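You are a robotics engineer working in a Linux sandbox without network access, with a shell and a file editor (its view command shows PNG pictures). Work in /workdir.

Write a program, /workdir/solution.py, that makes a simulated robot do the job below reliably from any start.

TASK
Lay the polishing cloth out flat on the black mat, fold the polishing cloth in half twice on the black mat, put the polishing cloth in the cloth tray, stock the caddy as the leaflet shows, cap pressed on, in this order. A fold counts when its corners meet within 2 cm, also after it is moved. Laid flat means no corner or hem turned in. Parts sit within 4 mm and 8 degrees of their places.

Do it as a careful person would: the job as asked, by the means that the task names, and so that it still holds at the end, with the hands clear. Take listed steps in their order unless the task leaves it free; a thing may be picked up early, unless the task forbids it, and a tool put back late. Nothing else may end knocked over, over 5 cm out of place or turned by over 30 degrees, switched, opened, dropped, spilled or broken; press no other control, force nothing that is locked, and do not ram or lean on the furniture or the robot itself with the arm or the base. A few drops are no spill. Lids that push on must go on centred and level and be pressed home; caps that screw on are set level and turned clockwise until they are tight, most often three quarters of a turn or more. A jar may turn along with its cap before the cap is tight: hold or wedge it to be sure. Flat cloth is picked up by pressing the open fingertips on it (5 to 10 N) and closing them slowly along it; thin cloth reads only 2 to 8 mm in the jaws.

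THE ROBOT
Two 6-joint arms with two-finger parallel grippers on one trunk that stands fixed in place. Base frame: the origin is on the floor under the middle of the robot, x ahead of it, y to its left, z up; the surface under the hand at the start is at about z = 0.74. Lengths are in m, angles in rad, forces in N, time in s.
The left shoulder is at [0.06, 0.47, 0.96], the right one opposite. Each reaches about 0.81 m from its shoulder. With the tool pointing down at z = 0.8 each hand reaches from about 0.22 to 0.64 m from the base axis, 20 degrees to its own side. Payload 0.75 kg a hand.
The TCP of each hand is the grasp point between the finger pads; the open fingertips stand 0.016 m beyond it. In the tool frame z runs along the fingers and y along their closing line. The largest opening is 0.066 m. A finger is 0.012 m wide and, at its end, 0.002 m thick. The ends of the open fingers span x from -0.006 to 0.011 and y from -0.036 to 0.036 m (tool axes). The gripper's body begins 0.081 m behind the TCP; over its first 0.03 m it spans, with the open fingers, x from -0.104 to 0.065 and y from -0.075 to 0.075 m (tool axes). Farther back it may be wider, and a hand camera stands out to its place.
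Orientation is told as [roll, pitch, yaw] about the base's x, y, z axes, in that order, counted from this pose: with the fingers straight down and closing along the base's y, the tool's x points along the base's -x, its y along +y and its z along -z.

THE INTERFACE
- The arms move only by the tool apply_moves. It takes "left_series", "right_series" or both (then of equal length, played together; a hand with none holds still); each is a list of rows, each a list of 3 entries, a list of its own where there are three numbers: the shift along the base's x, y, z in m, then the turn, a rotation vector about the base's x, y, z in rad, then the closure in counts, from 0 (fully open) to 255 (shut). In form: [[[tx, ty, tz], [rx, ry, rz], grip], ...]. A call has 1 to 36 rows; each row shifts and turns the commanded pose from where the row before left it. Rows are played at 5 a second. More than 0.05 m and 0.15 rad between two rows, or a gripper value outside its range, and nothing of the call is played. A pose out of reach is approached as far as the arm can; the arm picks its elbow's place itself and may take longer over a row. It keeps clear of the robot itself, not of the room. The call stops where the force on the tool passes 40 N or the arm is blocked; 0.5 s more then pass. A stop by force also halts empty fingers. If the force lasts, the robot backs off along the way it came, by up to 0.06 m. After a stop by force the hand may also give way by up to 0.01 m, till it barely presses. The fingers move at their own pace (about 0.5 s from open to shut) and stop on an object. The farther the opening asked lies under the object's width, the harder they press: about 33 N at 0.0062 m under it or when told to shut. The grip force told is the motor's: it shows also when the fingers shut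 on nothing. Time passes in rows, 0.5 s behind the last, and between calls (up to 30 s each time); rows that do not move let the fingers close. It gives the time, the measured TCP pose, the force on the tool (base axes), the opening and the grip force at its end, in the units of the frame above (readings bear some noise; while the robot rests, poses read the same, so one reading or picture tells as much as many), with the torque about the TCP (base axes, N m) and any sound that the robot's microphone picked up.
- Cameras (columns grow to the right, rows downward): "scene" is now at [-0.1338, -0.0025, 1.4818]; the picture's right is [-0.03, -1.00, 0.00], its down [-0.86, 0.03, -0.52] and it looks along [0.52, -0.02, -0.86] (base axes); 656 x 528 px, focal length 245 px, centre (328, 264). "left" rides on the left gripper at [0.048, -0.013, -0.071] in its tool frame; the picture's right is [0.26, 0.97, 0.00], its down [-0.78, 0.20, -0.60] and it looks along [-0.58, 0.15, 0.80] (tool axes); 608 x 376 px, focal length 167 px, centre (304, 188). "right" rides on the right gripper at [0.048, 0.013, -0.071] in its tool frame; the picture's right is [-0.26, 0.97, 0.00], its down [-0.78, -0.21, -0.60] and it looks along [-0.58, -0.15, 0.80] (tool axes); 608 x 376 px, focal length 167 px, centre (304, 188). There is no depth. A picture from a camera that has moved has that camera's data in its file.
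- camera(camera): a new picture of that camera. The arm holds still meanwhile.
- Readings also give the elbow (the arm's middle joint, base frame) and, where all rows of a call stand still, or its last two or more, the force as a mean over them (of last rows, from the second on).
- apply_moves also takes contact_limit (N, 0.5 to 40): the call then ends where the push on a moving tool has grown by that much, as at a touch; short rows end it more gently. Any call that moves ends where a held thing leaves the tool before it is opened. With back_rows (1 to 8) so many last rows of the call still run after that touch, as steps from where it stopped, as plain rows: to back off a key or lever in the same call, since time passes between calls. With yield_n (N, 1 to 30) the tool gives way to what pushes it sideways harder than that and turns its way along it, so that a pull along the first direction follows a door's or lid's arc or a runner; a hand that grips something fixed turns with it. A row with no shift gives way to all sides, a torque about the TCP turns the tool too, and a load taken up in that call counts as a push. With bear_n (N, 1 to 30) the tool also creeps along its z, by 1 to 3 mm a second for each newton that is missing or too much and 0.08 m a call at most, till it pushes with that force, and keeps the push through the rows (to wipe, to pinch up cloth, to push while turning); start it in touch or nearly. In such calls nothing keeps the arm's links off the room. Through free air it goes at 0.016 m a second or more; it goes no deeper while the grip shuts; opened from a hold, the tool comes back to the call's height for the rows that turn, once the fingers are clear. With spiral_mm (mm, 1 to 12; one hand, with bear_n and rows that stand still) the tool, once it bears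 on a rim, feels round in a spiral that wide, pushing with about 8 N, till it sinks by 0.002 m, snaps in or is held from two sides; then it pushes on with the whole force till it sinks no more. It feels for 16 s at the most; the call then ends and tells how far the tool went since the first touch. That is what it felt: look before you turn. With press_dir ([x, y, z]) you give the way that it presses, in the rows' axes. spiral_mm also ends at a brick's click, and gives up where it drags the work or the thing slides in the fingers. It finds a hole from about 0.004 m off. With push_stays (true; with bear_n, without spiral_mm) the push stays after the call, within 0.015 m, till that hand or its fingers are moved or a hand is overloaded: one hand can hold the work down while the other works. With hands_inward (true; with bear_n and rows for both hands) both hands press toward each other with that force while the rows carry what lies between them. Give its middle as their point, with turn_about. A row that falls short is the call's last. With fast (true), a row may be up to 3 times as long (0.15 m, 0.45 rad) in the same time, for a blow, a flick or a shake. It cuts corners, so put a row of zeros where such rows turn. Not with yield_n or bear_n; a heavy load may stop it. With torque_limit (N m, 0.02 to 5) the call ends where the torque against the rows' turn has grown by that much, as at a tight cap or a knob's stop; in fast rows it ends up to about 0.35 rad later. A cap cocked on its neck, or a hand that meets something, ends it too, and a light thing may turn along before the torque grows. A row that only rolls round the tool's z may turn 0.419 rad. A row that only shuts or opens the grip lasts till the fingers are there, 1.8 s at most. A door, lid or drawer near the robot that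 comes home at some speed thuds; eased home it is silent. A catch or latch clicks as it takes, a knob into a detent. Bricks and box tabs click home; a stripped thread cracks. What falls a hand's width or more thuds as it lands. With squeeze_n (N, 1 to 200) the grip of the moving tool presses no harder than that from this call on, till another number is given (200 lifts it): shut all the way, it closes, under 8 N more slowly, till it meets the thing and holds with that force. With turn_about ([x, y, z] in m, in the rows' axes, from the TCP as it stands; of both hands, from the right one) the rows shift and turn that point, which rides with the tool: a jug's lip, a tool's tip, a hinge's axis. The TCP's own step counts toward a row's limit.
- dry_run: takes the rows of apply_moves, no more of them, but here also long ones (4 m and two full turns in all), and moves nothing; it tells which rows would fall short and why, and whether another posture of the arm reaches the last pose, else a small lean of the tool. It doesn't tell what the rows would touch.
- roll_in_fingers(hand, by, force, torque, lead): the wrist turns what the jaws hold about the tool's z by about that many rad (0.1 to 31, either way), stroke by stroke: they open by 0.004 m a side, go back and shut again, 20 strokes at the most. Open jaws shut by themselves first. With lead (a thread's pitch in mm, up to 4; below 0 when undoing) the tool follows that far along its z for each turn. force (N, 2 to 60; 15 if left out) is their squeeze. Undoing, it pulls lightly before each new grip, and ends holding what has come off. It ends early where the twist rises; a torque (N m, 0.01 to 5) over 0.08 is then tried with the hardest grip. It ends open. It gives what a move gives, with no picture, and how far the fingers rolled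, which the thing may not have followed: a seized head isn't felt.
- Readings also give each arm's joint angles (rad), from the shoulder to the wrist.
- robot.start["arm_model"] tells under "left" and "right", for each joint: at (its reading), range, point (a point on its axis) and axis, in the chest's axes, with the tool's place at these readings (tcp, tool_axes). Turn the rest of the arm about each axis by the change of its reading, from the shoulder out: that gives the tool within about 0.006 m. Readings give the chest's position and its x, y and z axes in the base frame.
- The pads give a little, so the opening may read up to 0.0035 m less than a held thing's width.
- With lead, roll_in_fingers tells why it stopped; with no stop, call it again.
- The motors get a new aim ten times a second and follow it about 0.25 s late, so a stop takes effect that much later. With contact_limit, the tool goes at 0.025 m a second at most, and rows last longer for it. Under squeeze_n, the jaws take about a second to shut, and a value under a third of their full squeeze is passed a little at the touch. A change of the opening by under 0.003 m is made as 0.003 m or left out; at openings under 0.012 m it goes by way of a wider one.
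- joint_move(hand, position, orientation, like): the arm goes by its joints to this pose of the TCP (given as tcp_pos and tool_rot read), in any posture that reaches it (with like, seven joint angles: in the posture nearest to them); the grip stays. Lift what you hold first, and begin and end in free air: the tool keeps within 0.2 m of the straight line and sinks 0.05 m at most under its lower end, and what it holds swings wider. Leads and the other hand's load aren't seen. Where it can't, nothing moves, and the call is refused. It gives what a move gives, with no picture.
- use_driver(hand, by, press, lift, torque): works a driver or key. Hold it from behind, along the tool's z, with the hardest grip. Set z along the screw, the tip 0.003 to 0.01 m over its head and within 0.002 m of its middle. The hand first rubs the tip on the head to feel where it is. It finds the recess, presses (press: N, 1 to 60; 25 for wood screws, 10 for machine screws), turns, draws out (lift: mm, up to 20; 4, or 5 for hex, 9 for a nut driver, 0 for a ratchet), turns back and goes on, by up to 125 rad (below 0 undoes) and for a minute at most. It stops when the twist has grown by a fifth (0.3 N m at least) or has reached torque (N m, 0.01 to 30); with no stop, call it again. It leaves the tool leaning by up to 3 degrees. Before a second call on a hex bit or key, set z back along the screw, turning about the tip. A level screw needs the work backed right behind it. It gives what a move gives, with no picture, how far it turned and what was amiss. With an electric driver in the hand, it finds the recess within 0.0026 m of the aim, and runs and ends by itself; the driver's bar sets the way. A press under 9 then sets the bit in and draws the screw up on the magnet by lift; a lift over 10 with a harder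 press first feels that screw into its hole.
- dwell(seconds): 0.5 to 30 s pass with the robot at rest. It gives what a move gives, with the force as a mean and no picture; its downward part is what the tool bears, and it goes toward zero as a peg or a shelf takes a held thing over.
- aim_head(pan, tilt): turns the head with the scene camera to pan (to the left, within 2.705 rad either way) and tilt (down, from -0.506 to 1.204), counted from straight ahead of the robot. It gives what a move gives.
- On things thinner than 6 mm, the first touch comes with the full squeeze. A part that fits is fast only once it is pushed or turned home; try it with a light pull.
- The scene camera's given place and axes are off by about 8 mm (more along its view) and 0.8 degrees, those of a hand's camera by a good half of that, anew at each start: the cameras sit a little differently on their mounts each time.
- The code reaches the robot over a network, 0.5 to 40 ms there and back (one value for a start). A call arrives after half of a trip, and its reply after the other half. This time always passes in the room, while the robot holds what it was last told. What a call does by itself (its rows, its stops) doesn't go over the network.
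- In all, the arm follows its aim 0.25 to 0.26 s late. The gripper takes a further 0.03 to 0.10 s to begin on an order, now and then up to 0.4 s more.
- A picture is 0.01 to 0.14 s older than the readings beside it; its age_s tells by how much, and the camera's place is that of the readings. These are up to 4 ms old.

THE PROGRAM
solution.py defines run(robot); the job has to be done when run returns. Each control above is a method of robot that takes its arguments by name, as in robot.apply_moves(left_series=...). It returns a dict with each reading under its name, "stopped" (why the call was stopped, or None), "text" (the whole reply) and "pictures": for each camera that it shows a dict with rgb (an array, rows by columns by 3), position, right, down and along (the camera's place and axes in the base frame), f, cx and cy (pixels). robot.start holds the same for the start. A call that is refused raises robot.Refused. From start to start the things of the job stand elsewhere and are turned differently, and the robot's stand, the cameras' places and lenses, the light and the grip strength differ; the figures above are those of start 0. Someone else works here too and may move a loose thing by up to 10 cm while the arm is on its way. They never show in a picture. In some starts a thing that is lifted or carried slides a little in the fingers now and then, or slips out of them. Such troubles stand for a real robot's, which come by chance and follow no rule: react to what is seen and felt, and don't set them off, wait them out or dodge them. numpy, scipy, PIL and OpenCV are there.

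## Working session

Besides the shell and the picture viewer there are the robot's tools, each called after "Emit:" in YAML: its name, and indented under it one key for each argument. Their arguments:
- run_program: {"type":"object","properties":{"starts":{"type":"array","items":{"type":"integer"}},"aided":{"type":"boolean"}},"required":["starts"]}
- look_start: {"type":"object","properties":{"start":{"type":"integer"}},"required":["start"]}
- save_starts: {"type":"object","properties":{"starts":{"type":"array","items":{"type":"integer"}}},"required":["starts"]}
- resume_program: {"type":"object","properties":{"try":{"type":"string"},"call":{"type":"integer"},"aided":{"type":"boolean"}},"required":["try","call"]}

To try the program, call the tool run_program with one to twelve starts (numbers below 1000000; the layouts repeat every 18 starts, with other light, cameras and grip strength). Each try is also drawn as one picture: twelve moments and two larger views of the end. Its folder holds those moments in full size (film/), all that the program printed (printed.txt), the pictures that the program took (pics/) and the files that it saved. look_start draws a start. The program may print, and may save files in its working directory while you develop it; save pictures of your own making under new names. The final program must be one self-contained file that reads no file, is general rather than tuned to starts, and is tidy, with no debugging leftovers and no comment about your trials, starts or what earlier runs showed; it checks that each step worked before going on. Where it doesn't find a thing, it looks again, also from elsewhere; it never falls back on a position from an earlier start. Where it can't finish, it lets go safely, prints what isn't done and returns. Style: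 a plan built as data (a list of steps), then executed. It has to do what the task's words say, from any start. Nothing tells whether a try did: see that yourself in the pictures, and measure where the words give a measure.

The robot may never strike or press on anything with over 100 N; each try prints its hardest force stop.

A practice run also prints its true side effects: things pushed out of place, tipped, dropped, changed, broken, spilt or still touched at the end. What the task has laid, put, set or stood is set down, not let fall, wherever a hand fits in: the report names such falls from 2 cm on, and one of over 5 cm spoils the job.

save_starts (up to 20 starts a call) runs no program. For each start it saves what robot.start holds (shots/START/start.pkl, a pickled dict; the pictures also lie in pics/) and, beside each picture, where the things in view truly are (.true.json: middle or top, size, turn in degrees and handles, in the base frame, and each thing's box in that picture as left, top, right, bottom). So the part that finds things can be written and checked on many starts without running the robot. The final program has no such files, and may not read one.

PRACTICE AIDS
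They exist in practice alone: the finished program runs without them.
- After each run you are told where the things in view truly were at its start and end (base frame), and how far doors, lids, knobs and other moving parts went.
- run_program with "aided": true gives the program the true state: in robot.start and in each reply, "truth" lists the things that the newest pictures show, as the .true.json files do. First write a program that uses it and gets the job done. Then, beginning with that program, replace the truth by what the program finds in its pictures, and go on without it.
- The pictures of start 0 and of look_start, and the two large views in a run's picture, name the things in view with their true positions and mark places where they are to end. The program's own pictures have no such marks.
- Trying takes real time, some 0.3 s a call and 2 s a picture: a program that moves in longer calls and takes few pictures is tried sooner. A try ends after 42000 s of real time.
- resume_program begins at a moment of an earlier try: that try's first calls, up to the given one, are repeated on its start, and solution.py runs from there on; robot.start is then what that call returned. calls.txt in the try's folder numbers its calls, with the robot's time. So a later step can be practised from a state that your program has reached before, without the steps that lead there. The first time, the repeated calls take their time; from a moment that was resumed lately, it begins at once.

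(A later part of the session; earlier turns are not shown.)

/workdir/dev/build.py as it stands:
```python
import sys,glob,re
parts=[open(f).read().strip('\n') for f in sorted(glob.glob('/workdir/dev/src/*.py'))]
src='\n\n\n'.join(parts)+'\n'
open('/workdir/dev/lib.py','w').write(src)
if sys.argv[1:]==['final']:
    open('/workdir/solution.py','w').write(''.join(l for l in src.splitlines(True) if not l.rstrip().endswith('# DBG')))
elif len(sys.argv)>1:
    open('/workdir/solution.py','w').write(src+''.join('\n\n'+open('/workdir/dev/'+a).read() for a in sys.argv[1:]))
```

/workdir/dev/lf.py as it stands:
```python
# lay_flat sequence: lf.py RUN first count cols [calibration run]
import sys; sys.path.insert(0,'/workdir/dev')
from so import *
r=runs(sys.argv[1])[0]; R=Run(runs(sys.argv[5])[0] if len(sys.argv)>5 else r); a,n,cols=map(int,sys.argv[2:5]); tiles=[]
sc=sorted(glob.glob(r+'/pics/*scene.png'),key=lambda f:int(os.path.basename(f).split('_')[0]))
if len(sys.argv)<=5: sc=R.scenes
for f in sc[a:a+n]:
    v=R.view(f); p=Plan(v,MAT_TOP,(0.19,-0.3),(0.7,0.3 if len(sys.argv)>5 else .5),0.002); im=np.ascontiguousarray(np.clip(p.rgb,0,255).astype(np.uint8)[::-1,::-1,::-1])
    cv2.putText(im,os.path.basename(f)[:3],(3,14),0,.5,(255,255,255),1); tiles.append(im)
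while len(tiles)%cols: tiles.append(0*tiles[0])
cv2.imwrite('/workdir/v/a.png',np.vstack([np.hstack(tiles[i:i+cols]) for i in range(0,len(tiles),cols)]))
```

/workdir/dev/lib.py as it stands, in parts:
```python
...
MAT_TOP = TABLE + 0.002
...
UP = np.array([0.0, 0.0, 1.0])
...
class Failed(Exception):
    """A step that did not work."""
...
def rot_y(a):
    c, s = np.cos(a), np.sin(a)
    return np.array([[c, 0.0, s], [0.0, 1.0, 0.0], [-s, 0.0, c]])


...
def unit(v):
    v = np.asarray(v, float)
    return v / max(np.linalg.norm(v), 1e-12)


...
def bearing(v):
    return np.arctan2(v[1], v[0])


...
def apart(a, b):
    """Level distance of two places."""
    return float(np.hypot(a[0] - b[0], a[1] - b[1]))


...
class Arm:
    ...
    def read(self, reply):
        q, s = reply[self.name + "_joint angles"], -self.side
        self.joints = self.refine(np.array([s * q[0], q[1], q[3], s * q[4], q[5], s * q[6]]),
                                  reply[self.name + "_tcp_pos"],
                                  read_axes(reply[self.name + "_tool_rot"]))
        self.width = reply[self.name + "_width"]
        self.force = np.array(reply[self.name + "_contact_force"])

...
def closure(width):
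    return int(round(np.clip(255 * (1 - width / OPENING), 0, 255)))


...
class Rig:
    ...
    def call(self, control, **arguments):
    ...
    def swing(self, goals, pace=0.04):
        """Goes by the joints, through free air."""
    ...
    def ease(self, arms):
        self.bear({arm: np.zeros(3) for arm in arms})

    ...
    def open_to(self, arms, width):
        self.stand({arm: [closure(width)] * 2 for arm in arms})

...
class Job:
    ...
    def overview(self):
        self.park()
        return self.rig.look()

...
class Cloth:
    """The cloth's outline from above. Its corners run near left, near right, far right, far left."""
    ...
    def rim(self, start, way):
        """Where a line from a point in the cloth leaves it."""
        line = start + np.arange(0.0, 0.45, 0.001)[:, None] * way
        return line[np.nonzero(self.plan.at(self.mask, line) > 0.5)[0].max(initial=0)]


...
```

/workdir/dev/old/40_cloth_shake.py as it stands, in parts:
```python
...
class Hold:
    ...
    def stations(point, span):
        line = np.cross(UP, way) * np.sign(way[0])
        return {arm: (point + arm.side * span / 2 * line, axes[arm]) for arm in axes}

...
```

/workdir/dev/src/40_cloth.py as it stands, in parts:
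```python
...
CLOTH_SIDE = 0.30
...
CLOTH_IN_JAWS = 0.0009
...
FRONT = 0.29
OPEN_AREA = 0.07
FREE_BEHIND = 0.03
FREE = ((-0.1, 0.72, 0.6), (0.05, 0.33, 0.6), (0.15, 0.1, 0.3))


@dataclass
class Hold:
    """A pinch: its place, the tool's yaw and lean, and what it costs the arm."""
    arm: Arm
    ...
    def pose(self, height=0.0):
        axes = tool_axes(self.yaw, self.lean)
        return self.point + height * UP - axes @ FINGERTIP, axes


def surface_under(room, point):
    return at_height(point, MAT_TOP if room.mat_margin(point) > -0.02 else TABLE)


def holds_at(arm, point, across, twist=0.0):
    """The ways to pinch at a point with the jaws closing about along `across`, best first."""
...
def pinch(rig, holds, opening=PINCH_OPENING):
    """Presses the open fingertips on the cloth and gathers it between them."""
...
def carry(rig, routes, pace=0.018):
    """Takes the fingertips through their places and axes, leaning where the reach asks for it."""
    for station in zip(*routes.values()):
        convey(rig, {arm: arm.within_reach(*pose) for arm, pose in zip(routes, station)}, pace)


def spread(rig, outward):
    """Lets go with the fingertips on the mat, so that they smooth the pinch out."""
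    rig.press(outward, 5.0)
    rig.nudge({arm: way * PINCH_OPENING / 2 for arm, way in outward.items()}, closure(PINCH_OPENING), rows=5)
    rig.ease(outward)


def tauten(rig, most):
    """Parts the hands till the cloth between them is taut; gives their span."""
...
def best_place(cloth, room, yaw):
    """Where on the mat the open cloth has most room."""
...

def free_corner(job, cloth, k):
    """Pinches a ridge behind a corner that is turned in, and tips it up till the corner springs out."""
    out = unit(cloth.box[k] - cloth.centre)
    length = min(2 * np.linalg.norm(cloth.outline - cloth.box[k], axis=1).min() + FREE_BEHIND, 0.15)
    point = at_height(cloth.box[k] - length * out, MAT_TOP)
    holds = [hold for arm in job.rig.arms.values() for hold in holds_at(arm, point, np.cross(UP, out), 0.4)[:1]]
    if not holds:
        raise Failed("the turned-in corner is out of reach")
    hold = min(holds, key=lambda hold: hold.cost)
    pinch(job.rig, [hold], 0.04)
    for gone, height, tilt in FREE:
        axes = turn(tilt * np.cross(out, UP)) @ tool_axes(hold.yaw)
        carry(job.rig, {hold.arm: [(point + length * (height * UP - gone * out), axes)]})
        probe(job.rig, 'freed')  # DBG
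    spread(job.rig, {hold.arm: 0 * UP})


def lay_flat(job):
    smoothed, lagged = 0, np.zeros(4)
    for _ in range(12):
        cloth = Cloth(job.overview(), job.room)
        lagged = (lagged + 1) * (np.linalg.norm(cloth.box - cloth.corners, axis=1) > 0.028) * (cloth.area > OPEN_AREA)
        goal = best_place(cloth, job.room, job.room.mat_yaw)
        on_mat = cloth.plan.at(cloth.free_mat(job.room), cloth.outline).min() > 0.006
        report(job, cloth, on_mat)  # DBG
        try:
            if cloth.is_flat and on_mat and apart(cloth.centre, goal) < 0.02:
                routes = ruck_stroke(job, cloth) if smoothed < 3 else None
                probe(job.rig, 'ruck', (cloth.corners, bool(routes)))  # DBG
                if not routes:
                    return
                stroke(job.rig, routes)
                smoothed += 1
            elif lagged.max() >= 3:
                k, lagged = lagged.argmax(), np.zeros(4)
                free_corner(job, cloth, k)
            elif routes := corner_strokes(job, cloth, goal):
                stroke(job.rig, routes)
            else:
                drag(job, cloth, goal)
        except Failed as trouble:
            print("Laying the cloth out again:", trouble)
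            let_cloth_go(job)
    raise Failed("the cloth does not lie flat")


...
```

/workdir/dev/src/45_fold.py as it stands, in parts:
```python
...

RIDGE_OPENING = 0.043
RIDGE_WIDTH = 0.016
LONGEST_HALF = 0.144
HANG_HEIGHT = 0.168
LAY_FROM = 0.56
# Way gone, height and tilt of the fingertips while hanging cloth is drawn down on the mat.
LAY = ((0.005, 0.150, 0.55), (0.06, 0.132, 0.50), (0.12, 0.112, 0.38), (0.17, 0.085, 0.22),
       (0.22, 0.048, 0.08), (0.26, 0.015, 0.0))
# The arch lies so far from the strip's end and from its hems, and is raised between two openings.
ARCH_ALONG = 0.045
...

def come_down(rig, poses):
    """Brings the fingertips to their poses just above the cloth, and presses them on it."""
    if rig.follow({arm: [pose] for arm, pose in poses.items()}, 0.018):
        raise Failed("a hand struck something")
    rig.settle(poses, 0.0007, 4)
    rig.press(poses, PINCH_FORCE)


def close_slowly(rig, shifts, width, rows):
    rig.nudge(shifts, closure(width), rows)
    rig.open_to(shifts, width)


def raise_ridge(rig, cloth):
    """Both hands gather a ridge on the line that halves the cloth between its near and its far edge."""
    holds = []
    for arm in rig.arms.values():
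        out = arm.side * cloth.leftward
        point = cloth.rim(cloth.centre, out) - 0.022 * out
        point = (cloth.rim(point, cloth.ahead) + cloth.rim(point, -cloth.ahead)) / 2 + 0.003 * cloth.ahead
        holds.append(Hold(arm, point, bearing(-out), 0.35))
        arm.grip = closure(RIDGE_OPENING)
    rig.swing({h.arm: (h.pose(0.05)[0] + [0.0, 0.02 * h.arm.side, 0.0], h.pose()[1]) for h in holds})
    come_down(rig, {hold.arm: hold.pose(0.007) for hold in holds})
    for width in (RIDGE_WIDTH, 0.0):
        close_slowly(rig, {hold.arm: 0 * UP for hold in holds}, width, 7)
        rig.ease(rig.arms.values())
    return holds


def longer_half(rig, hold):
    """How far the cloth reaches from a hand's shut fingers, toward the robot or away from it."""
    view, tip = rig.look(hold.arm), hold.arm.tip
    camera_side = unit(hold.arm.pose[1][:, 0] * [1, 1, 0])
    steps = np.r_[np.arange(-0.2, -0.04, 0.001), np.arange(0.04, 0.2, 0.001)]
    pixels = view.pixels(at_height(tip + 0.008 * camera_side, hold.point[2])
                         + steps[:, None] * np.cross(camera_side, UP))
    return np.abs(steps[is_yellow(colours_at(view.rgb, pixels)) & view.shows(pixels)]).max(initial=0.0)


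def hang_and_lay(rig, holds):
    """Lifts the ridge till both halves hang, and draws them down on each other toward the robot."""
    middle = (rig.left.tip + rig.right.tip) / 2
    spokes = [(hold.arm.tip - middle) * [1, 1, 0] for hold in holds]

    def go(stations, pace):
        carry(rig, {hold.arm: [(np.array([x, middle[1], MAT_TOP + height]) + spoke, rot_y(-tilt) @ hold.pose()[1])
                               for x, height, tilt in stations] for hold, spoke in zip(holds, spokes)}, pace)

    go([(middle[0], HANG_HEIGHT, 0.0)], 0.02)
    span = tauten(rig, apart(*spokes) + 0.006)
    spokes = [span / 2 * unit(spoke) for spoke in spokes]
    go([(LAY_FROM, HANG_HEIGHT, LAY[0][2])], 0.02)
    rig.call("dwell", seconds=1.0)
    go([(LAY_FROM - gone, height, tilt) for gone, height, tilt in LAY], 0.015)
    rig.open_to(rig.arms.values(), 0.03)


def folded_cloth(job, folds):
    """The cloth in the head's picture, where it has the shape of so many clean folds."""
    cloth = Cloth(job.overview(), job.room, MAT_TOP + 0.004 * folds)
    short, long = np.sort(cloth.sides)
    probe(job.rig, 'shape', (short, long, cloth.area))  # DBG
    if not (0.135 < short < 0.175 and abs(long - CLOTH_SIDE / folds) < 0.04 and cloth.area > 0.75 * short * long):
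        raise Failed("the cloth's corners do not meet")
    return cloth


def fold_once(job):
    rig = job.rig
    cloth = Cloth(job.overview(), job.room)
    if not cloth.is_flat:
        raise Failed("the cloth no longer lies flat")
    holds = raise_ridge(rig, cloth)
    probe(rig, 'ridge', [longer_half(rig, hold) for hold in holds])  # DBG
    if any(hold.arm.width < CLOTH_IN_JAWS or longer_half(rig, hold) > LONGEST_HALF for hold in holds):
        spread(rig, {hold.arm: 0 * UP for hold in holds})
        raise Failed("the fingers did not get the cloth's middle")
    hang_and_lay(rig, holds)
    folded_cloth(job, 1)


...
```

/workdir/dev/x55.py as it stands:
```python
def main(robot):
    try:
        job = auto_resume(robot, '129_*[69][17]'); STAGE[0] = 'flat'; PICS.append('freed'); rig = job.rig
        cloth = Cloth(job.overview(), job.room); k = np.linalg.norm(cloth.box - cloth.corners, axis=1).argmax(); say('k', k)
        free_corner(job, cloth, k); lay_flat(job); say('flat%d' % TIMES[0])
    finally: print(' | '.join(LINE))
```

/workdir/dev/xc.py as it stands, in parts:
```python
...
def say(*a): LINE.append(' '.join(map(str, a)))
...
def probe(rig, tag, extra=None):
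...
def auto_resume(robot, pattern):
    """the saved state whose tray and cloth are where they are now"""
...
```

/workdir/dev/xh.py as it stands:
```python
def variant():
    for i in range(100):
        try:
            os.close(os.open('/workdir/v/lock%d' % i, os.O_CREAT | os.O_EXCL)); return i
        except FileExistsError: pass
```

View /workdir/v/a.png

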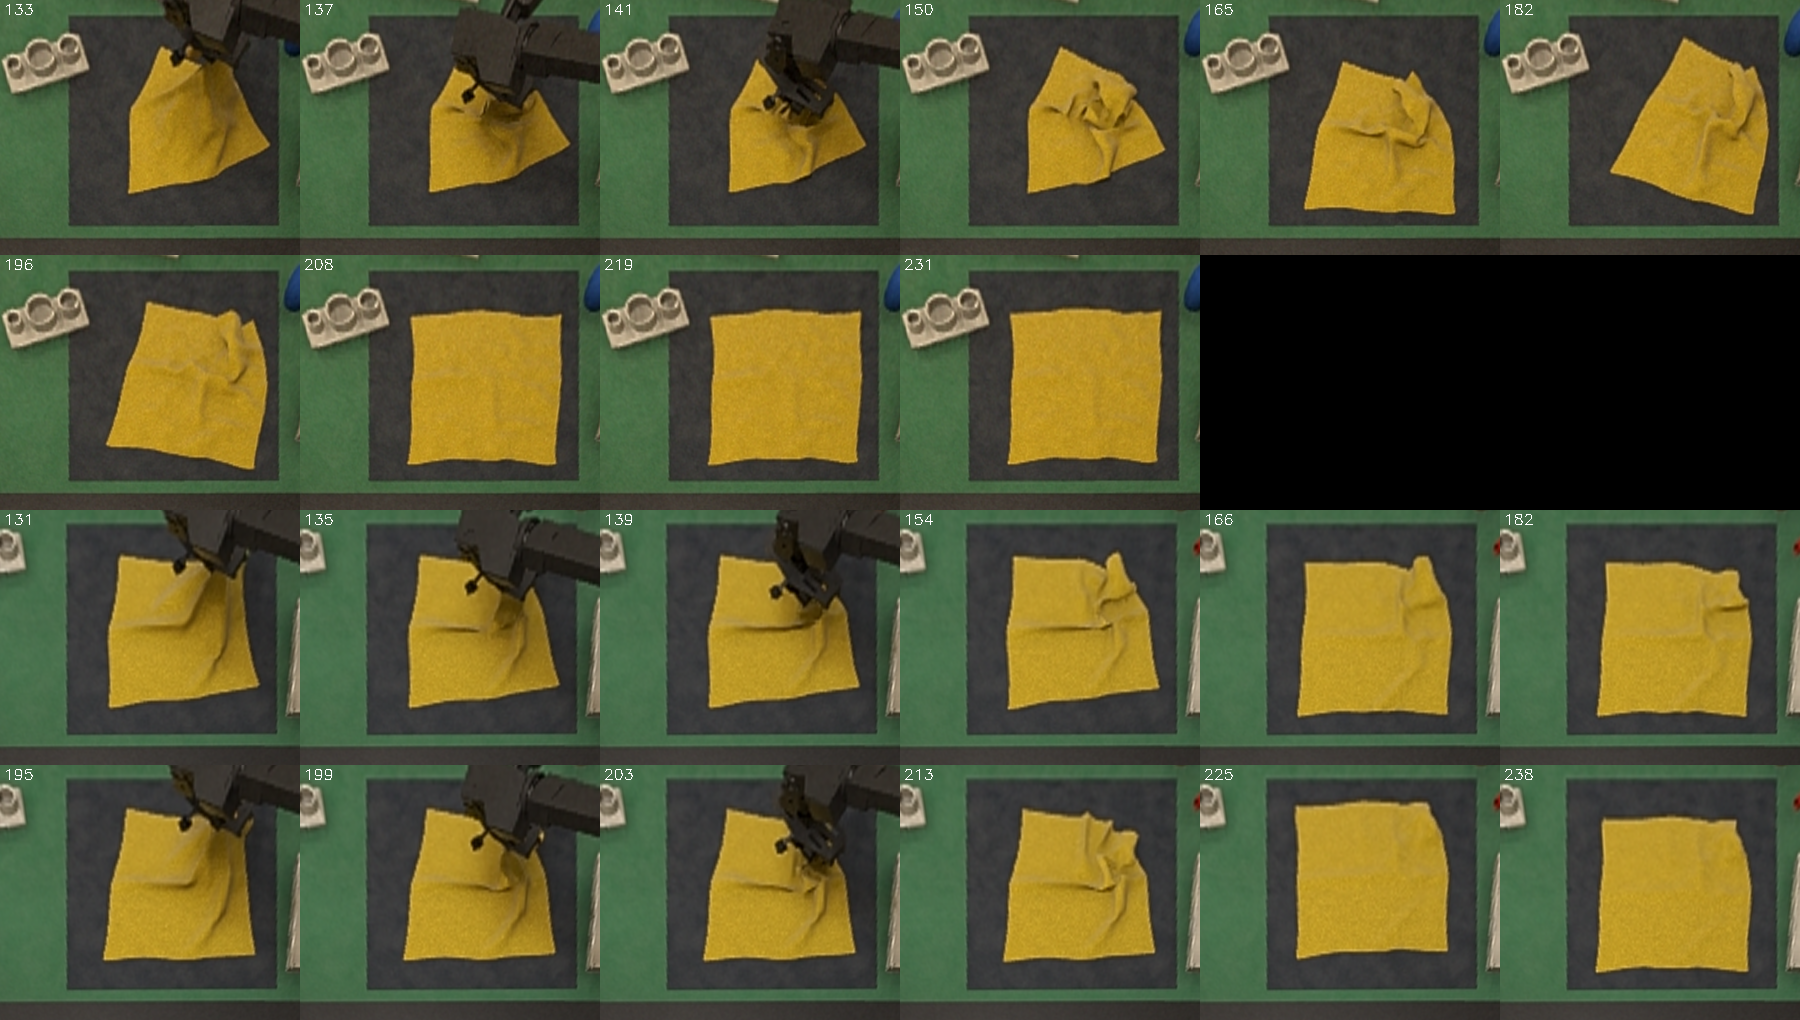

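```bash
cd /workdir; grep -n "^def \|^[A-Z_]* = " dev/old/40_cloth_shake.py; sed -n '/^def hang/,/^def lay_flat/p;/^def shake/,/^def [a-z_]*(/p' dev/old/40_cloth_shake.py | head -90
```

```text
3:CLOTH_SIDE = 0.30
4:CLOTH_IN_JAWS = 0.0009
5:PINCH_OPENING = 0.048
6:PINCH_FORCE = [8.0]
7:DRAG_REACH = 0.69
27:def surface_under(room, point):
31:def holds_at(arm, point, across, twist=0.0):
44:def hold_pair(lefts, rights):
53:def pinch(rig, holds, opening=PINCH_OPENING):
77:def carry(rig, routes, pace=0.018):
91:def spread(rig, outward):
98:def tauten(rig, most):
111:def hang_and_lay(rig, axes, end, way, length, widest=0.0):
131:def best_place(cloth, room, yaw):
144:def drag(job, cloth, goal):
167:def corner_holds(job, cloth):
189:def shake_out(job, cloth, holds):
203:def trail_out(job, cloth, attempt):
220:def lay_flat(job):
239:MAXTRY = [5]
242:def let_cloth_go(job):
252:def fold_once(job, cloth):
def hang_and_lay(rig, axes, end, way, length, widest=0.0):
    """Lifts the cloth till it hangs free, then draws it down along `way`, so that the middle of
    the hands comes to `end`. Two hands keep it taut."""
    def stations(point, span):
        line = np.cross(UP, way) * np.sign(way[0])
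        return {arm: (point + arm.side * span / 2 * line, axes[arm]) for arm in axes}

    def go(route, pace):
        carry(rig, {arm: [station[arm] for station in route] for arm in axes}, pace)

    span = max(apart(rig.left.tip, rig.right.tip), 0.185) if widest else 0.0
    start = at_height(end - (length + 0.025) * way, MAT_TOP + length + 0.04)
    go([{arm: (at_height(arm.tip, start[2]), arm.pose[1]) for arm in axes}, stations(start, span)], 0.02)
    if widest:
        span = tauten(rig, widest)
    rig.call("dwell", seconds=0.5); peek(rig)
    go([stations(point, span) for point in (start - 0.02 * UP, end - 0.008 * way + 0.014 * UP)], 0.015); peek(rig)
    go([stations(end, span)], 0.015)


def best_place(cloth, room, yaw):
    """Where on the mat the open cloth has most room."""
    free = cloth.free_mat(room)
    side = np.linspace(-1, 1, 31)
    border = np.r_[[(a, b, 0) for a in side for b in (-1, 1)], [(a, b, 0) for a in (-1, 1) for b in side]]
    border = border @ rot_z(yaw).T * CLOTH_SIDE / 2
    steps = np.arange(-0.06, 0.061, 0.005)
    places = room.mat + np.array([(x, y, 0.0) for x in steps for y in steps])
    clear = cloth.plan.at(free, places[:, None] + border).min(1)
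    liked = room.mat + [-0.03, 0.0, 0.0]
    return places[np.argmax(np.minimum(clear, 0.03) - 0.1 * np.linalg.norm(places - liked, axis=1))]


def drag(job, cloth, goal):
    """Draws the cloth toward `goal` by its leading edge, as far as one hand reaches."""
    rig = job.rig
    way = at_height(goal - cloth.middle, 0.0)
    normal = max((cloth.ahead, -cloth.ahead, cloth.leftward, -cloth.leftward), key=lambda n: n @ way)
    edge = np.cross(UP, normal)
    aside = np.clip(0.13 * (way @ edge) / (way @ normal), -0.08, 0.08)
    point = surface_under(job.room, cloth.rim(cloth.middle + aside * edge, normal) - 0.02 * normal)
    options = []
    for arm in rig.arms.values():
        shares = [s for s in np.linspace(0, 1, 41) if apart(point + s * way, arm.shoulder) < DRAG_REACH]
        for hold in holds_at(arm, point, edge, 0.3)[:1] if shares else ():
            options.append((max(shares) - 0.05 * hold.cost, max(shares), hold))
    if not options:
        raise Failed("the cloth is out of reach")
    _, share, hold = max(options, key=lambda option: option[0])
    pinch(rig, [hold], 0.045)
    axes = tool_axes(hold.yaw)
    carry(rig, {hold.arm: [(at_height(point + s * way, MAT_TOP + 0.01), axes)
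                           for s in np.linspace(0, share, 4)[1:]]}, 0.02)
    spread(rig, {hold.arm: 0 * UP})


def corner_holds(job, cloth):
    """Pinches at the two points most likely to be neighbouring corners of the hem."""
    best, least, free = None, np.inf, cloth.free_mat(job.room, 0.03)
    for tips in itertools.permutations(cloth.tips(), 2):
        line = tips[0].place - tips[1].place
        doubt, choices = tips[0].doubt + tips[1].doubt, []
        for tip, arm, toward in zip(tips, job.rig.arms.values(), (-unit(line), unit(line))):
            along, other = sorted(tip.ways, key=lambda way: -way @ toward)
            doubt += (np.arccos(np.clip(along @ toward, -1, 1)) / 0.4) ** 2
            point = surface_under(job.room, tip.place + 0.027 * along + 0.013 * other)
            choices.append((arm, point, along))
        if not 0.1 < np.linalg.norm(line) < 0.33 or doubt >= least:
            continue
        if min(cloth.plan.at(free, [point for _, point, _ in choices])) < 0.02:
            continue
        pair, cost = hold_pair(*(holds_at(*choice, 0.4) for choice in choices))
        cost = doubt + 0.4 * cost + 0.3 * abs(wrap(bearing(line) - np.pi / 2))
        if cost < least:
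            best, least = pair, cost
    return best


def shake_out(job, cloth, holds):
def shake_out(job, cloth, holds):
    """Hangs the cloth from two corners and lays it on the mat, the held hem leading."""
    """Hangs the cloth from two corners and lays it on the mat, the held hem leading."""
    rig = job.rig
    rig = job.rig
    place, yaw = best_place(cloth, job.room, job.room.mat_yaw), job.room.mat_yaw
    place, yaw = best_place(cloth, job.room, job.room.mat_yaw), job.room.mat_yaw
    line = holds[0].point - holds[1].point
    line = holds[0].point - holds[1].point
    way = heading(yaw) * np.sign(np.cross(line, cloth.middle - holds[1].point)[2])
    way = heading(yaw) * np.sign(np.cross(line, cloth.middle - holds[1].point)[2])
```

```bash
cd /workdir; cp -r dev/src dev/old/src_135; python3 - <<'EOF'
p='dev/src/45_fold.py'; s=open(p).read()
def cut(a,b):
    global s
    i,j=s.index(a),s.index(b); t=s[i:j]; s=s[:i]+s[j:]; return t
cut("RIDGE_OPENING = 0.043","LONGEST_HALF")
cut("HANG_HEIGHT = 0.168","# The arch lies")
s=s.replace("LONGEST_HALF = 0.144\n","""LONGEST_HALF = 0.144
# Place along x, height and tilt of the fingertips while the hanging halves are drawn down on the mat.
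LAY_HALVES = ((0.56, 0.168, 0.55), (0.555, 0.150, 0.55), (0.50, 0.132, 0.50), (0.44, 0.112, 0.38),
              (0.39, 0.085, 0.22), (0.34, 0.048, 0.08), (0.30, 0.015, 0.0))
""")
moved=cut("def come_down","def raise_ridge")
cut("def raise_ridge","def longer_half"); cut("def hang_and_lay","def folded_cloth")
s=s.replace("holds = raise_ridge(rig, cloth)\n","holds = raise_ridge(rig, cloth, 0.5, 0.003)\n").replace("    hang_and_lay(rig, holds)\n","    hang_and_lay(rig, holds, LAY_HALVES)\n    rig.open_to(rig.arms.values(), 0.03)\n")
open(p,'w').write(s)
p='dev/src/40_cloth.py'; s=open(p).read()
cut("FREE_BEHIND =","\n\n@dataclass")
s=s.replace("OPEN_AREA = 0.07\n","""OPEN_AREA = 0.07
RIDGE_OPENING = 0.043
RIDGE_WIDTH = 0.016
# Way gone, height and tilt of the fingertips while the cloth, hanging from a hem, is drawn down on the mat.
LAY_OPEN = ((0.0, 0.275, 0.5), (0.01, 0.25, 0.5), (0.08, 0.19, 0.45), (0.15, 0.125, 0.35), (0.21, 0.06, 0.15),
            (0.26, 0.012, 0.0))
""")
cut("def free_corner","def lay_flat")
new=moved+'''def raise_ridge(rig, cloth, share, beyond):
    """Both hands gather a ridge across the cloth, `beyond` a share of the way from its near to its far edge."""
    holds = []
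    for arm in rig.arms.values():
        out = arm.side * cloth.leftward
        point = cloth.centre
        for _ in range(2):
            point = cloth.rim(point, out) - 0.022 * out
            near, far = (cloth.rim(point, way * cloth.ahead) for way in (-1, 1))
            point = near + share * (far - near) + beyond * cloth.ahead
        holds.append(Hold(arm, point, bearing(-out), 0.35))
        arm.grip = closure(RIDGE_OPENING)
    rig.swing({h.arm: (h.pose(0.05)[0] + [0.0, 0.02 * h.arm.side, 0.0], h.pose()[1]) for h in holds})
    come_down(rig, {hold.arm: hold.pose(0.007) for hold in holds})
    for width in (RIDGE_WIDTH, 0.0):
        close_slowly(rig, {hold.arm: 0 * UP for hold in holds}, width, 7)
        rig.ease(rig.arms.values())
    return holds


def hang_and_lay(rig, holds, stations):
    """Lifts the ridge till the cloth hangs, draws it taut, and takes it through the stations."""
    middle = (rig.left.tip + rig.right.tip) / 2
    spokes = [(hold.arm.tip - middle) * [1, 1, 0] for hold in holds]

    def go(route, pace):
        carry(rig, {hold.arm: [(np.array([x, middle[1], MAT_TOP + height]) + spoke, rot_y(-tilt) @ hold.pose()[1])
                               for x, height, tilt in route] for hold, spoke in zip(holds, spokes)}, pace)

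    go([(middle[0], stations[0][1], 0.0)], 0.02)
    span = tauten(rig, apart(*spokes) + 0.006)
    spokes = [span / 2 * unit(spoke) for spoke in spokes]
    go(stations[:1], 0.02)
    rig.call("dwell", seconds=1.0)
    probe(rig, 'freed')  # DBG
    go(stations[1:], 0.015)


def shake_out(job, cloth, goal, way):
    """Hangs the cloth from its near hem (`way` -1) or its far one (1), and lays it down with that hem leading."""
    holds = raise_ridge(job.rig, cloth, (way + 1) / 2, -way * 0.035)
    if any(hold.arm.width < CLOTH_IN_JAWS for hold in holds):
        raise Failed("the fingers did not pick the cloth up")
    start = goal[0] + way * (CLOTH_SIDE / 2 - 0.035 - LAY_OPEN[-1][0])
    hang_and_lay(job.rig, holds, [(start + way * gone, height, -way * tilt) for gone, height, tilt in LAY_OPEN])
    spread(job.rig, {hold.arm: way * cloth.ahead for hold in holds})


'''
s=s.replace("def lay_flat",new+"def lay_flat")
s=s.replace("""                k, lagged = lagged.argmax(), np.zeros(4)
                free_corner(job, cloth, k)
""","""                way, lagged = (1 if lagged.argmax() < 2 else -1), np.zeros(4)
                shake_out(job, cloth, goal, way)
""")
open(p,'w').write(s)
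EOF
sed -n 1,20p dev/src/40_cloth.py; cat > dev/x55.py <<'EOF'
def main(robot):
    try:
        job = auto_resume(robot, '129_*[69][17]'); STAGE[0] = 'flat'; PICS.append('freed'); rig = job.rig
        cloth = Cloth(job.overview(), job.room); V = variant()
        shake_out(job, cloth, best_place(cloth, job.room, job.room.mat_yaw), [-1, -1, 1][V]); lay_flat(job); say('flat%d' % TIMES[0])
    finally: print(' | '.join(LINE))
EOF
rm -f v/lock*; python3 dev/build.py dbg.py xh.py xc.py x55.py
```

```text
# ---------------------------------------------------------------- handling the cloth

CLOTH_SIDE = 0.30
TAUT_SIDE = 0.305
CLOTH_IN_JAWS = 0.0009
PINCH_OPENING = 0.048
PINCH_FORCE = 8.0
DRAG_REACH = 0.69
STROKE_REACH = 0.71
FRONT = 0.29
OPEN_AREA = 0.07
RIDGE_OPENING = 0.043
RIDGE_WIDTH = 0.016
# Way gone, height and tilt of the fingertips while the cloth, hanging from a hem, is drawn down on the mat.
LAY_OPEN = ((0.0, 0.275, 0.5), (0.01, 0.25, 0.5), (0.08, 0.19, 0.45), (0.15, 0.125, 0.35), (0.21, 0.06, 0.15),
            (0.26, 0.012, 0.0))


@dataclass
class Hold:
```

Emit:
resume_program:
  try: "129_start467"
  call: 96
  aided: true

```text
start 467: the program ran to its end; ended at 462 s after 188 calls; force stops 0; side effects: lens cloth is still touched; picture: runs/136_start467/film.png
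truly, at the start (base frame, m): polishing cloth middle [0.363, 0.294, 0.754], its own corners [[0.311, 0.366, 0.741], [0.277, 0.201, 0.745], [0.458, 0.208, 0.755], [0.456, 0.375, 0.741]], 37% lying open; black mat top [0.455, -0.05, 0.742], turned -90.0 degrees; cloth tray top [0.405, -0.427, 0.744], turned -105.0 degrees; cleaning caddy middle [0.559, 0.204, 0.757], turned 107.0 degrees; dropper bottle middle [0.753, -0.406, 0.78], turned -103.0 degrees; dust blower middle [0.599, -0.289, 0.797], turned 49.0 degrees; swab tube middle [0.665, -0.5, 0.78], turned 71.0 degrees; dropper cap middle [0.749, -0.347, 0.75], turned 21.0 degrees; cloth tray middle [0.405, -0.427, 0.752], turned -105.0 degrees
truly, at the end (base frame, m): polishing cloth middle [0.429, -0.06, 0.743], its own corners [[0.29, 0.097, 0.743], [0.274, -0.203, 0.743], [0.574, -0.21, 0.745], [0.574, 0.091, 0.743]], 100% lying open; black mat top [0.455, -0.05, 0.742], turned -90.0 degrees; cloth tray top [0.405, -0.427, 0.744], turned -105.0 degrees; cleaning caddy middle [0.559, 0.204, 0.757], turned 107.0 degrees; dropper bottle middle [0.753, -0.406, 0.78], turned -103.0 degrees; dust blower middle [0.599, -0.289, 0.797], turned 49.0 degrees; swab tube middle [0.665, -0.5, 0.78], turned 71.0 degrees; dropper cap middle [0.749, -0.347, 0.75], turned 21.0 degrees; leaflet middle [0.83, 0.125, 0.873], turned -103.0 degrees; cloth tray middle [0.405, -0.427, 0.752], turned -105.0 degrees
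r299/285
ERR Failed('the cloth does not lie flat') ['main:2480', 'lay_flat:1188']
```

Emit:
resume_program:
  try: "129_start491"
  call: 92
  aided: true

```text
start 491: the program ran to its end; ended at 361 s after 139 calls; force stops 0; side effects: none; picture: runs/137_start491/film.png
truly, at the start (base frame, m): polishing cloth middle [0.409, 0.319, 0.741], its own corners [[0.254, 0.477, 0.741], [0.251, 0.175, 0.741], [0.555, 0.167, 0.742], [0.558, 0.467, 0.741]], 100% lying open; black mat top [0.455, -0.05, 0.742], turned -90.0 degrees; cloth tray top [0.38, -0.397, 0.744], turned -94.0 degrees; cleaning caddy middle [0.594, 0.324, 0.756], turned 98.0 degrees; dropper bottle middle [0.705, -0.269, 0.78], turned 14.0 degrees; dust blower middle [0.714, -0.375, 0.797], turned 174.0 degrees; swab tube middle [0.567, -0.531, 0.78], turned 108.0 degrees; dropper cap middle [0.612, -0.306, 0.75], turned 33.0 degrees; cloth tray middle [0.38, -0.397, 0.752], turned -94.0 degrees
truly, at the end (base frame, m): polishing cloth middle [0.433, -0.055, 0.743], its own corners [[0.275, 0.095, 0.743], [0.282, -0.202, 0.743], [0.583, -0.201, 0.743], [0.575, 0.1, 0.743]], 100% lying open; black mat top [0.455, -0.05, 0.742], turned -90.0 degrees; cloth tray top [0.38, -0.397, 0.744], turned -94.0 degrees; cleaning caddy middle [0.594, 0.324, 0.756], turned 98.0 degrees; dropper bottle middle [0.705, -0.269, 0.78], turned 14.0 degrees; dust blower middle [0.714, -0.375, 0.797], turned 174.0 degrees; swab tube middle [0.567, -0.531, 0.78], turned 108.0 degrees; dropper cap middle [0.612, -0.306, 0.75], turned 33.0 degrees; cloth tray middle [0.38, -0.397, 0.752], turned -94.0 degrees
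r298/299 | r292/300 | r294/298 | r302/291 | flat9
```

Emit:
resume_program:
  try: "129_start491"
  call: 302
  aided: true

```text
start 491: the program ran to its end; ended at 903 s after 226 calls; force stops 0; side effects: lens cloth is still touched; picture: runs/138_start491/film.png
truly, at the start (base frame, m): polishing cloth middle [0.409, 0.319, 0.741], its own corners [[0.254, 0.477, 0.741], [0.251, 0.175, 0.741], [0.555, 0.167, 0.742], [0.558, 0.467, 0.741]], 100% lying open; black mat top [0.455, -0.05, 0.742], turned -90.0 degrees; cloth tray top [0.38, -0.397, 0.744], turned -94.0 degrees; cleaning caddy middle [0.594, 0.324, 0.756], turned 98.0 degrees; dropper bottle middle [0.705, -0.269, 0.78], turned 14.0 degrees; dust blower middle [0.714, -0.375, 0.797], turned 174.0 degrees; swab tube middle [0.567, -0.531, 0.78], turned 108.0 degrees; dropper cap middle [0.612, -0.306, 0.75], turned 33.0 degrees; cloth tray middle [0.38, -0.397, 0.752], turned -94.0 degrees
truly, at the end (base frame, m): polishing cloth middle [0.448, -0.062, 0.744], its own corners [[0.285, 0.086, 0.743], [0.335, -0.183, 0.743], [0.604, -0.205, 0.743], [0.585, 0.088, 0.747]], 98% lying open; black mat top [0.455, -0.05, 0.742], turned -90.0 degrees; cloth tray top [0.38, -0.397, 0.744], turned -94.0 degrees; cleaning caddy middle [0.594, 0.324, 0.756], turned 98.0 degrees; dropper bottle middle [0.705, -0.269, 0.78], turned 14.0 degrees; dust blower middle [0.714, -0.375, 0.797], turned 174.0 degrees; swab tube middle [0.567, -0.531, 0.78], turned 108.0 degrees; dropper cap middle [0.612, -0.306, 0.75], turned 33.0 degrees; cloth tray middle [0.38, -0.397, 0.752], turned -94.0 degrees; leaflet middle [0.857, 0.046, 0.873], turned -85.0 degrees

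ERR Failed('the cloth does not lie flat') ['main:2480', 'lay_flat:1188']
```

```bash
cd /workdir; python3 dev/lf.py '136_*467' 2 12 6 '129_*467'; cp v/a.png v/b.png;  python3 dev/lf.py '137_*491' 2 6 6 '129_*491'; cp v/a.png v/c.png; python3 dev/lf.py '138_*491' 2 12 6 '129_*491'; python3 -c "
import cv2,numpy as np
cv2.imwrite('v/a.png',np.vstack([cv2.imread('v/%s.png'%k) for k in 'bca']))"
```

```text
(no output)
```

View /workdir/v/a.png

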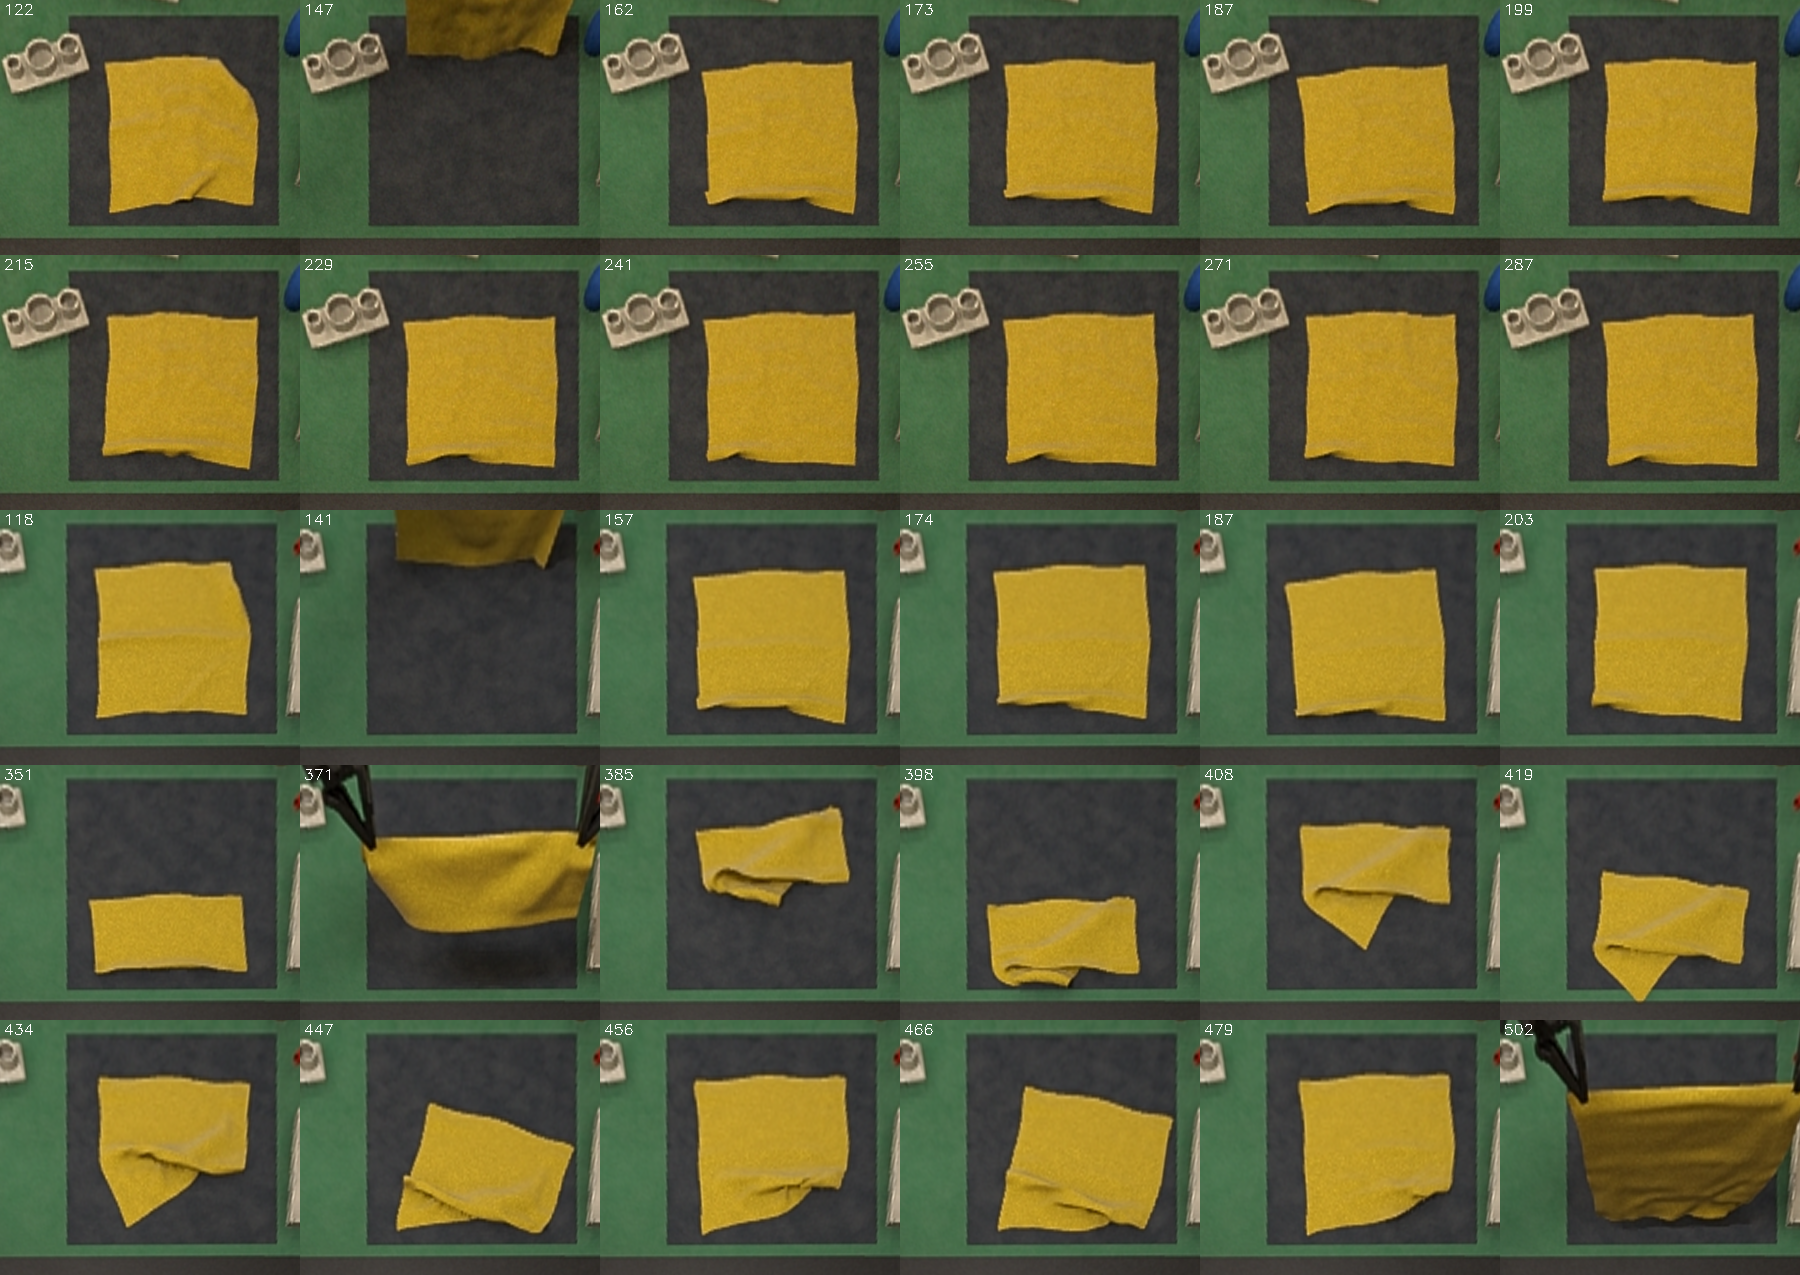

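```bash
cd /workdir; python3 - <<'EOF'
p='dev/src/40_cloth.py'; s=open(p).read()
def cut(a,b):
    global s
    i,j=s.index(a),s.index(b); t=s[i:j]; s=s[:i]+s[j:]; return t
cut("RIDGE_OPENING = 0.043","\n\n@dataclass")
s=s.replace("OPEN_AREA = 0.07\n","""OPEN_AREA = 0.07
# Way to go and height of the fingertips while the cloth, hanging from a hem, is drawn down on the mat.
LAY_OPEN = ((0.30, 0.32), (0.295, 0.30), (0.15, 0.16), (0.005, 0.014))
""")
moved=cut("def come_down","def raise_ridge"); cut("def raise_ridge","def hang_and_lay"); cut("def shake_out","def lay_flat")
s=s.replace("Lifts the ridge till the cloth hangs","Lifts both pinches till the cloth hangs")
s=s.replace("def lay_flat",'''def shake_out(job, cloth, goal, way):
    """Hangs the cloth from its near corners (`way` -1) or its far ones (1), and lays it down behind them."""
    corners, holds = cloth.corners[[0, 1] if way < 0 else [3, 2]], []
    leftward = unit(corners[0] - corners[1])
    inward = way * np.cross(UP, leftward)
    for arm, corner in zip(job.rig.arms.values(), corners):
        point = cloth.rim(corner - 0.03 * arm.side * leftward + 0.05 * inward, -inward) + 0.018 * inward
        holds += holds_at(arm, surface_under(job.room, point), leftward, 0.2)[:1]
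    if len(holds) < 2 or apart(*corners) < 0.24:
        raise Failed("the hands cannot take two corners")
    pinch(job.rig, holds, 0.045)
    end = goal[0] + way * (CLOTH_SIDE / 2 - 0.018)
    hang_and_lay(job.rig, holds, [(end - way * to_go, height, 0.0) for to_go, height in LAY_OPEN])
    spread(job.rig, {hold.arm: hold.arm.side * leftward for hold in holds})


def lay_flat''')
open(p,'w').write(s)
p='dev/src/45_fold.py'; s=open(p).read(); o=open('dev/old/src_135/45_fold.py').read()
s=s.replace("LONGEST_HALF = 0.144\n","RIDGE_OPENING = 0.043\nRIDGE_WIDTH = 0.016\nLONGEST_HALF = 0.144\n")
s=s.replace("def longer_half",o[o.index("def come_down"):o.index("def longer_half")]+"def longer_half").replace("raise_ridge(rig, cloth, 0.5, 0.003)","raise_ridge(rig, cloth)")
open(p,'w').write(s)
EOF
rm -f v/lock*; python3 dev/build.py dbg.py xh.py xc.py x55.py
```

```text
(no output)
```

Emit:
resume_program:
  try: "129_start467"
  call: 96
  aided: true

```text
start 467: the program ran to its end; ended at 454 s after 184 calls; force stops 0; side effects: none; picture: runs/139_start467/film.png
truly, at the start (base frame, m): polishing cloth middle [0.363, 0.294, 0.754], its own corners [[0.311, 0.366, 0.741], [0.277, 0.201, 0.745], [0.458, 0.208, 0.755], [0.456, 0.375, 0.741]], 37% lying open; black mat top [0.455, -0.05, 0.742], turned -90.0 degrees; cloth tray top [0.405, -0.427, 0.744], turned -105.0 degrees; cleaning caddy middle [0.559, 0.204, 0.757], turned 107.0 degrees; dropper bottle middle [0.753, -0.406, 0.78], turned -103.0 degrees; dust blower middle [0.599, -0.289, 0.797], turned 49.0 degrees; swab tube middle [0.665, -0.5, 0.78], turned 71.0 degrees; dropper cap middle [0.749, -0.347, 0.75], turned 21.0 degrees; cloth tray middle [0.405, -0.427, 0.752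], turned -105.0 degrees
truly, at the end (base frame, m): polishing cloth middle [0.428, -0.074, 0.744], its own corners [[0.28, 0.083, 0.743], [0.274, -0.213, 0.748], [0.543, -0.226, 0.743], [0.522, 0.069, 0.743]], 92% lying open; black mat top [0.455, -0.05, 0.742], turned -90.0 degrees; cloth tray top [0.405, -0.427, 0.744], turned -105.0 degrees; cleaning caddy middle [0.559, 0.204, 0.757], turned 107.0 degrees; dropper bottle middle [0.753, -0.406, 0.78], turned -103.0 degrees; dust blower middle [0.599, -0.289, 0.797], turned 49.0 degrees; swab tube middle [0.665, -0.5, 0.78], turned 71.0 degrees; dropper cap middle [0.749, -0.347, 0.75], turned 21.0 degrees; cloth tray middle [0.405, -0.427, 0.752], turned -105.0 degrees

ERR Failed('the cloth does not lie flat') ['main:2482', 'lay_flat:1158']
```

Emit:
resume_program:
  try: "129_start491"
  call: 92
  aided: true

```text
start 491: the program ran to its end; ended at 361 s after 131 calls; force stops 0; side effects: none; picture: runs/140_start491/film.png
truly, at the start (base frame, m): polishing cloth middle [0.409, 0.319, 0.741], its own corners [[0.254, 0.477, 0.741], [0.251, 0.175, 0.741], [0.555, 0.167, 0.742], [0.558, 0.467, 0.741]], 100% lying open; black mat top [0.455, -0.05, 0.742], turned -90.0 degrees; cloth tray top [0.38, -0.397, 0.744], turned -94.0 degrees; cleaning caddy middle [0.594, 0.324, 0.756], turned 98.0 degrees; dropper bottle middle [0.705, -0.269, 0.78], turned 14.0 degrees; dust blower middle [0.714, -0.375, 0.797], turned 174.0 degrees; swab tube middle [0.567, -0.531, 0.78], turned 108.0 degrees; dropper cap middle [0.612, -0.306, 0.75], turned 33.0 degrees; cloth tray middle [0.38, -0.397, 0.752], turned -94.0 degrees
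truly, at the end (base frame, m): polishing cloth middle [0.431, -0.056, 0.743], its own corners [[0.264, 0.082, 0.743], [0.287, -0.211, 0.743], [0.587, -0.193, 0.743], [0.565, 0.105, 0.743]], 100% lying open; black mat top [0.455, -0.05, 0.742], turned -90.0 degrees; cloth tray top [0.38, -0.397, 0.744], turned -94.0 degrees; cleaning caddy middle [0.594, 0.324, 0.756], turned 98.0 degrees; dropper bottle middle [0.705, -0.269, 0.78], turned 14.0 degrees; dust blower middle [0.714, -0.375, 0.797], turned 174.0 degrees; swab tube middle [0.567, -0.531, 0.78], turned 108.0 degrees; dropper cap middle [0.612, -0.306, 0.75], turned 33.0 degrees; cloth tray middle [0.38, -0.397, 0.752], turned -94.0 degrees
r298/300 | r292/298 | r295/299 | r295/298 | flat9
```

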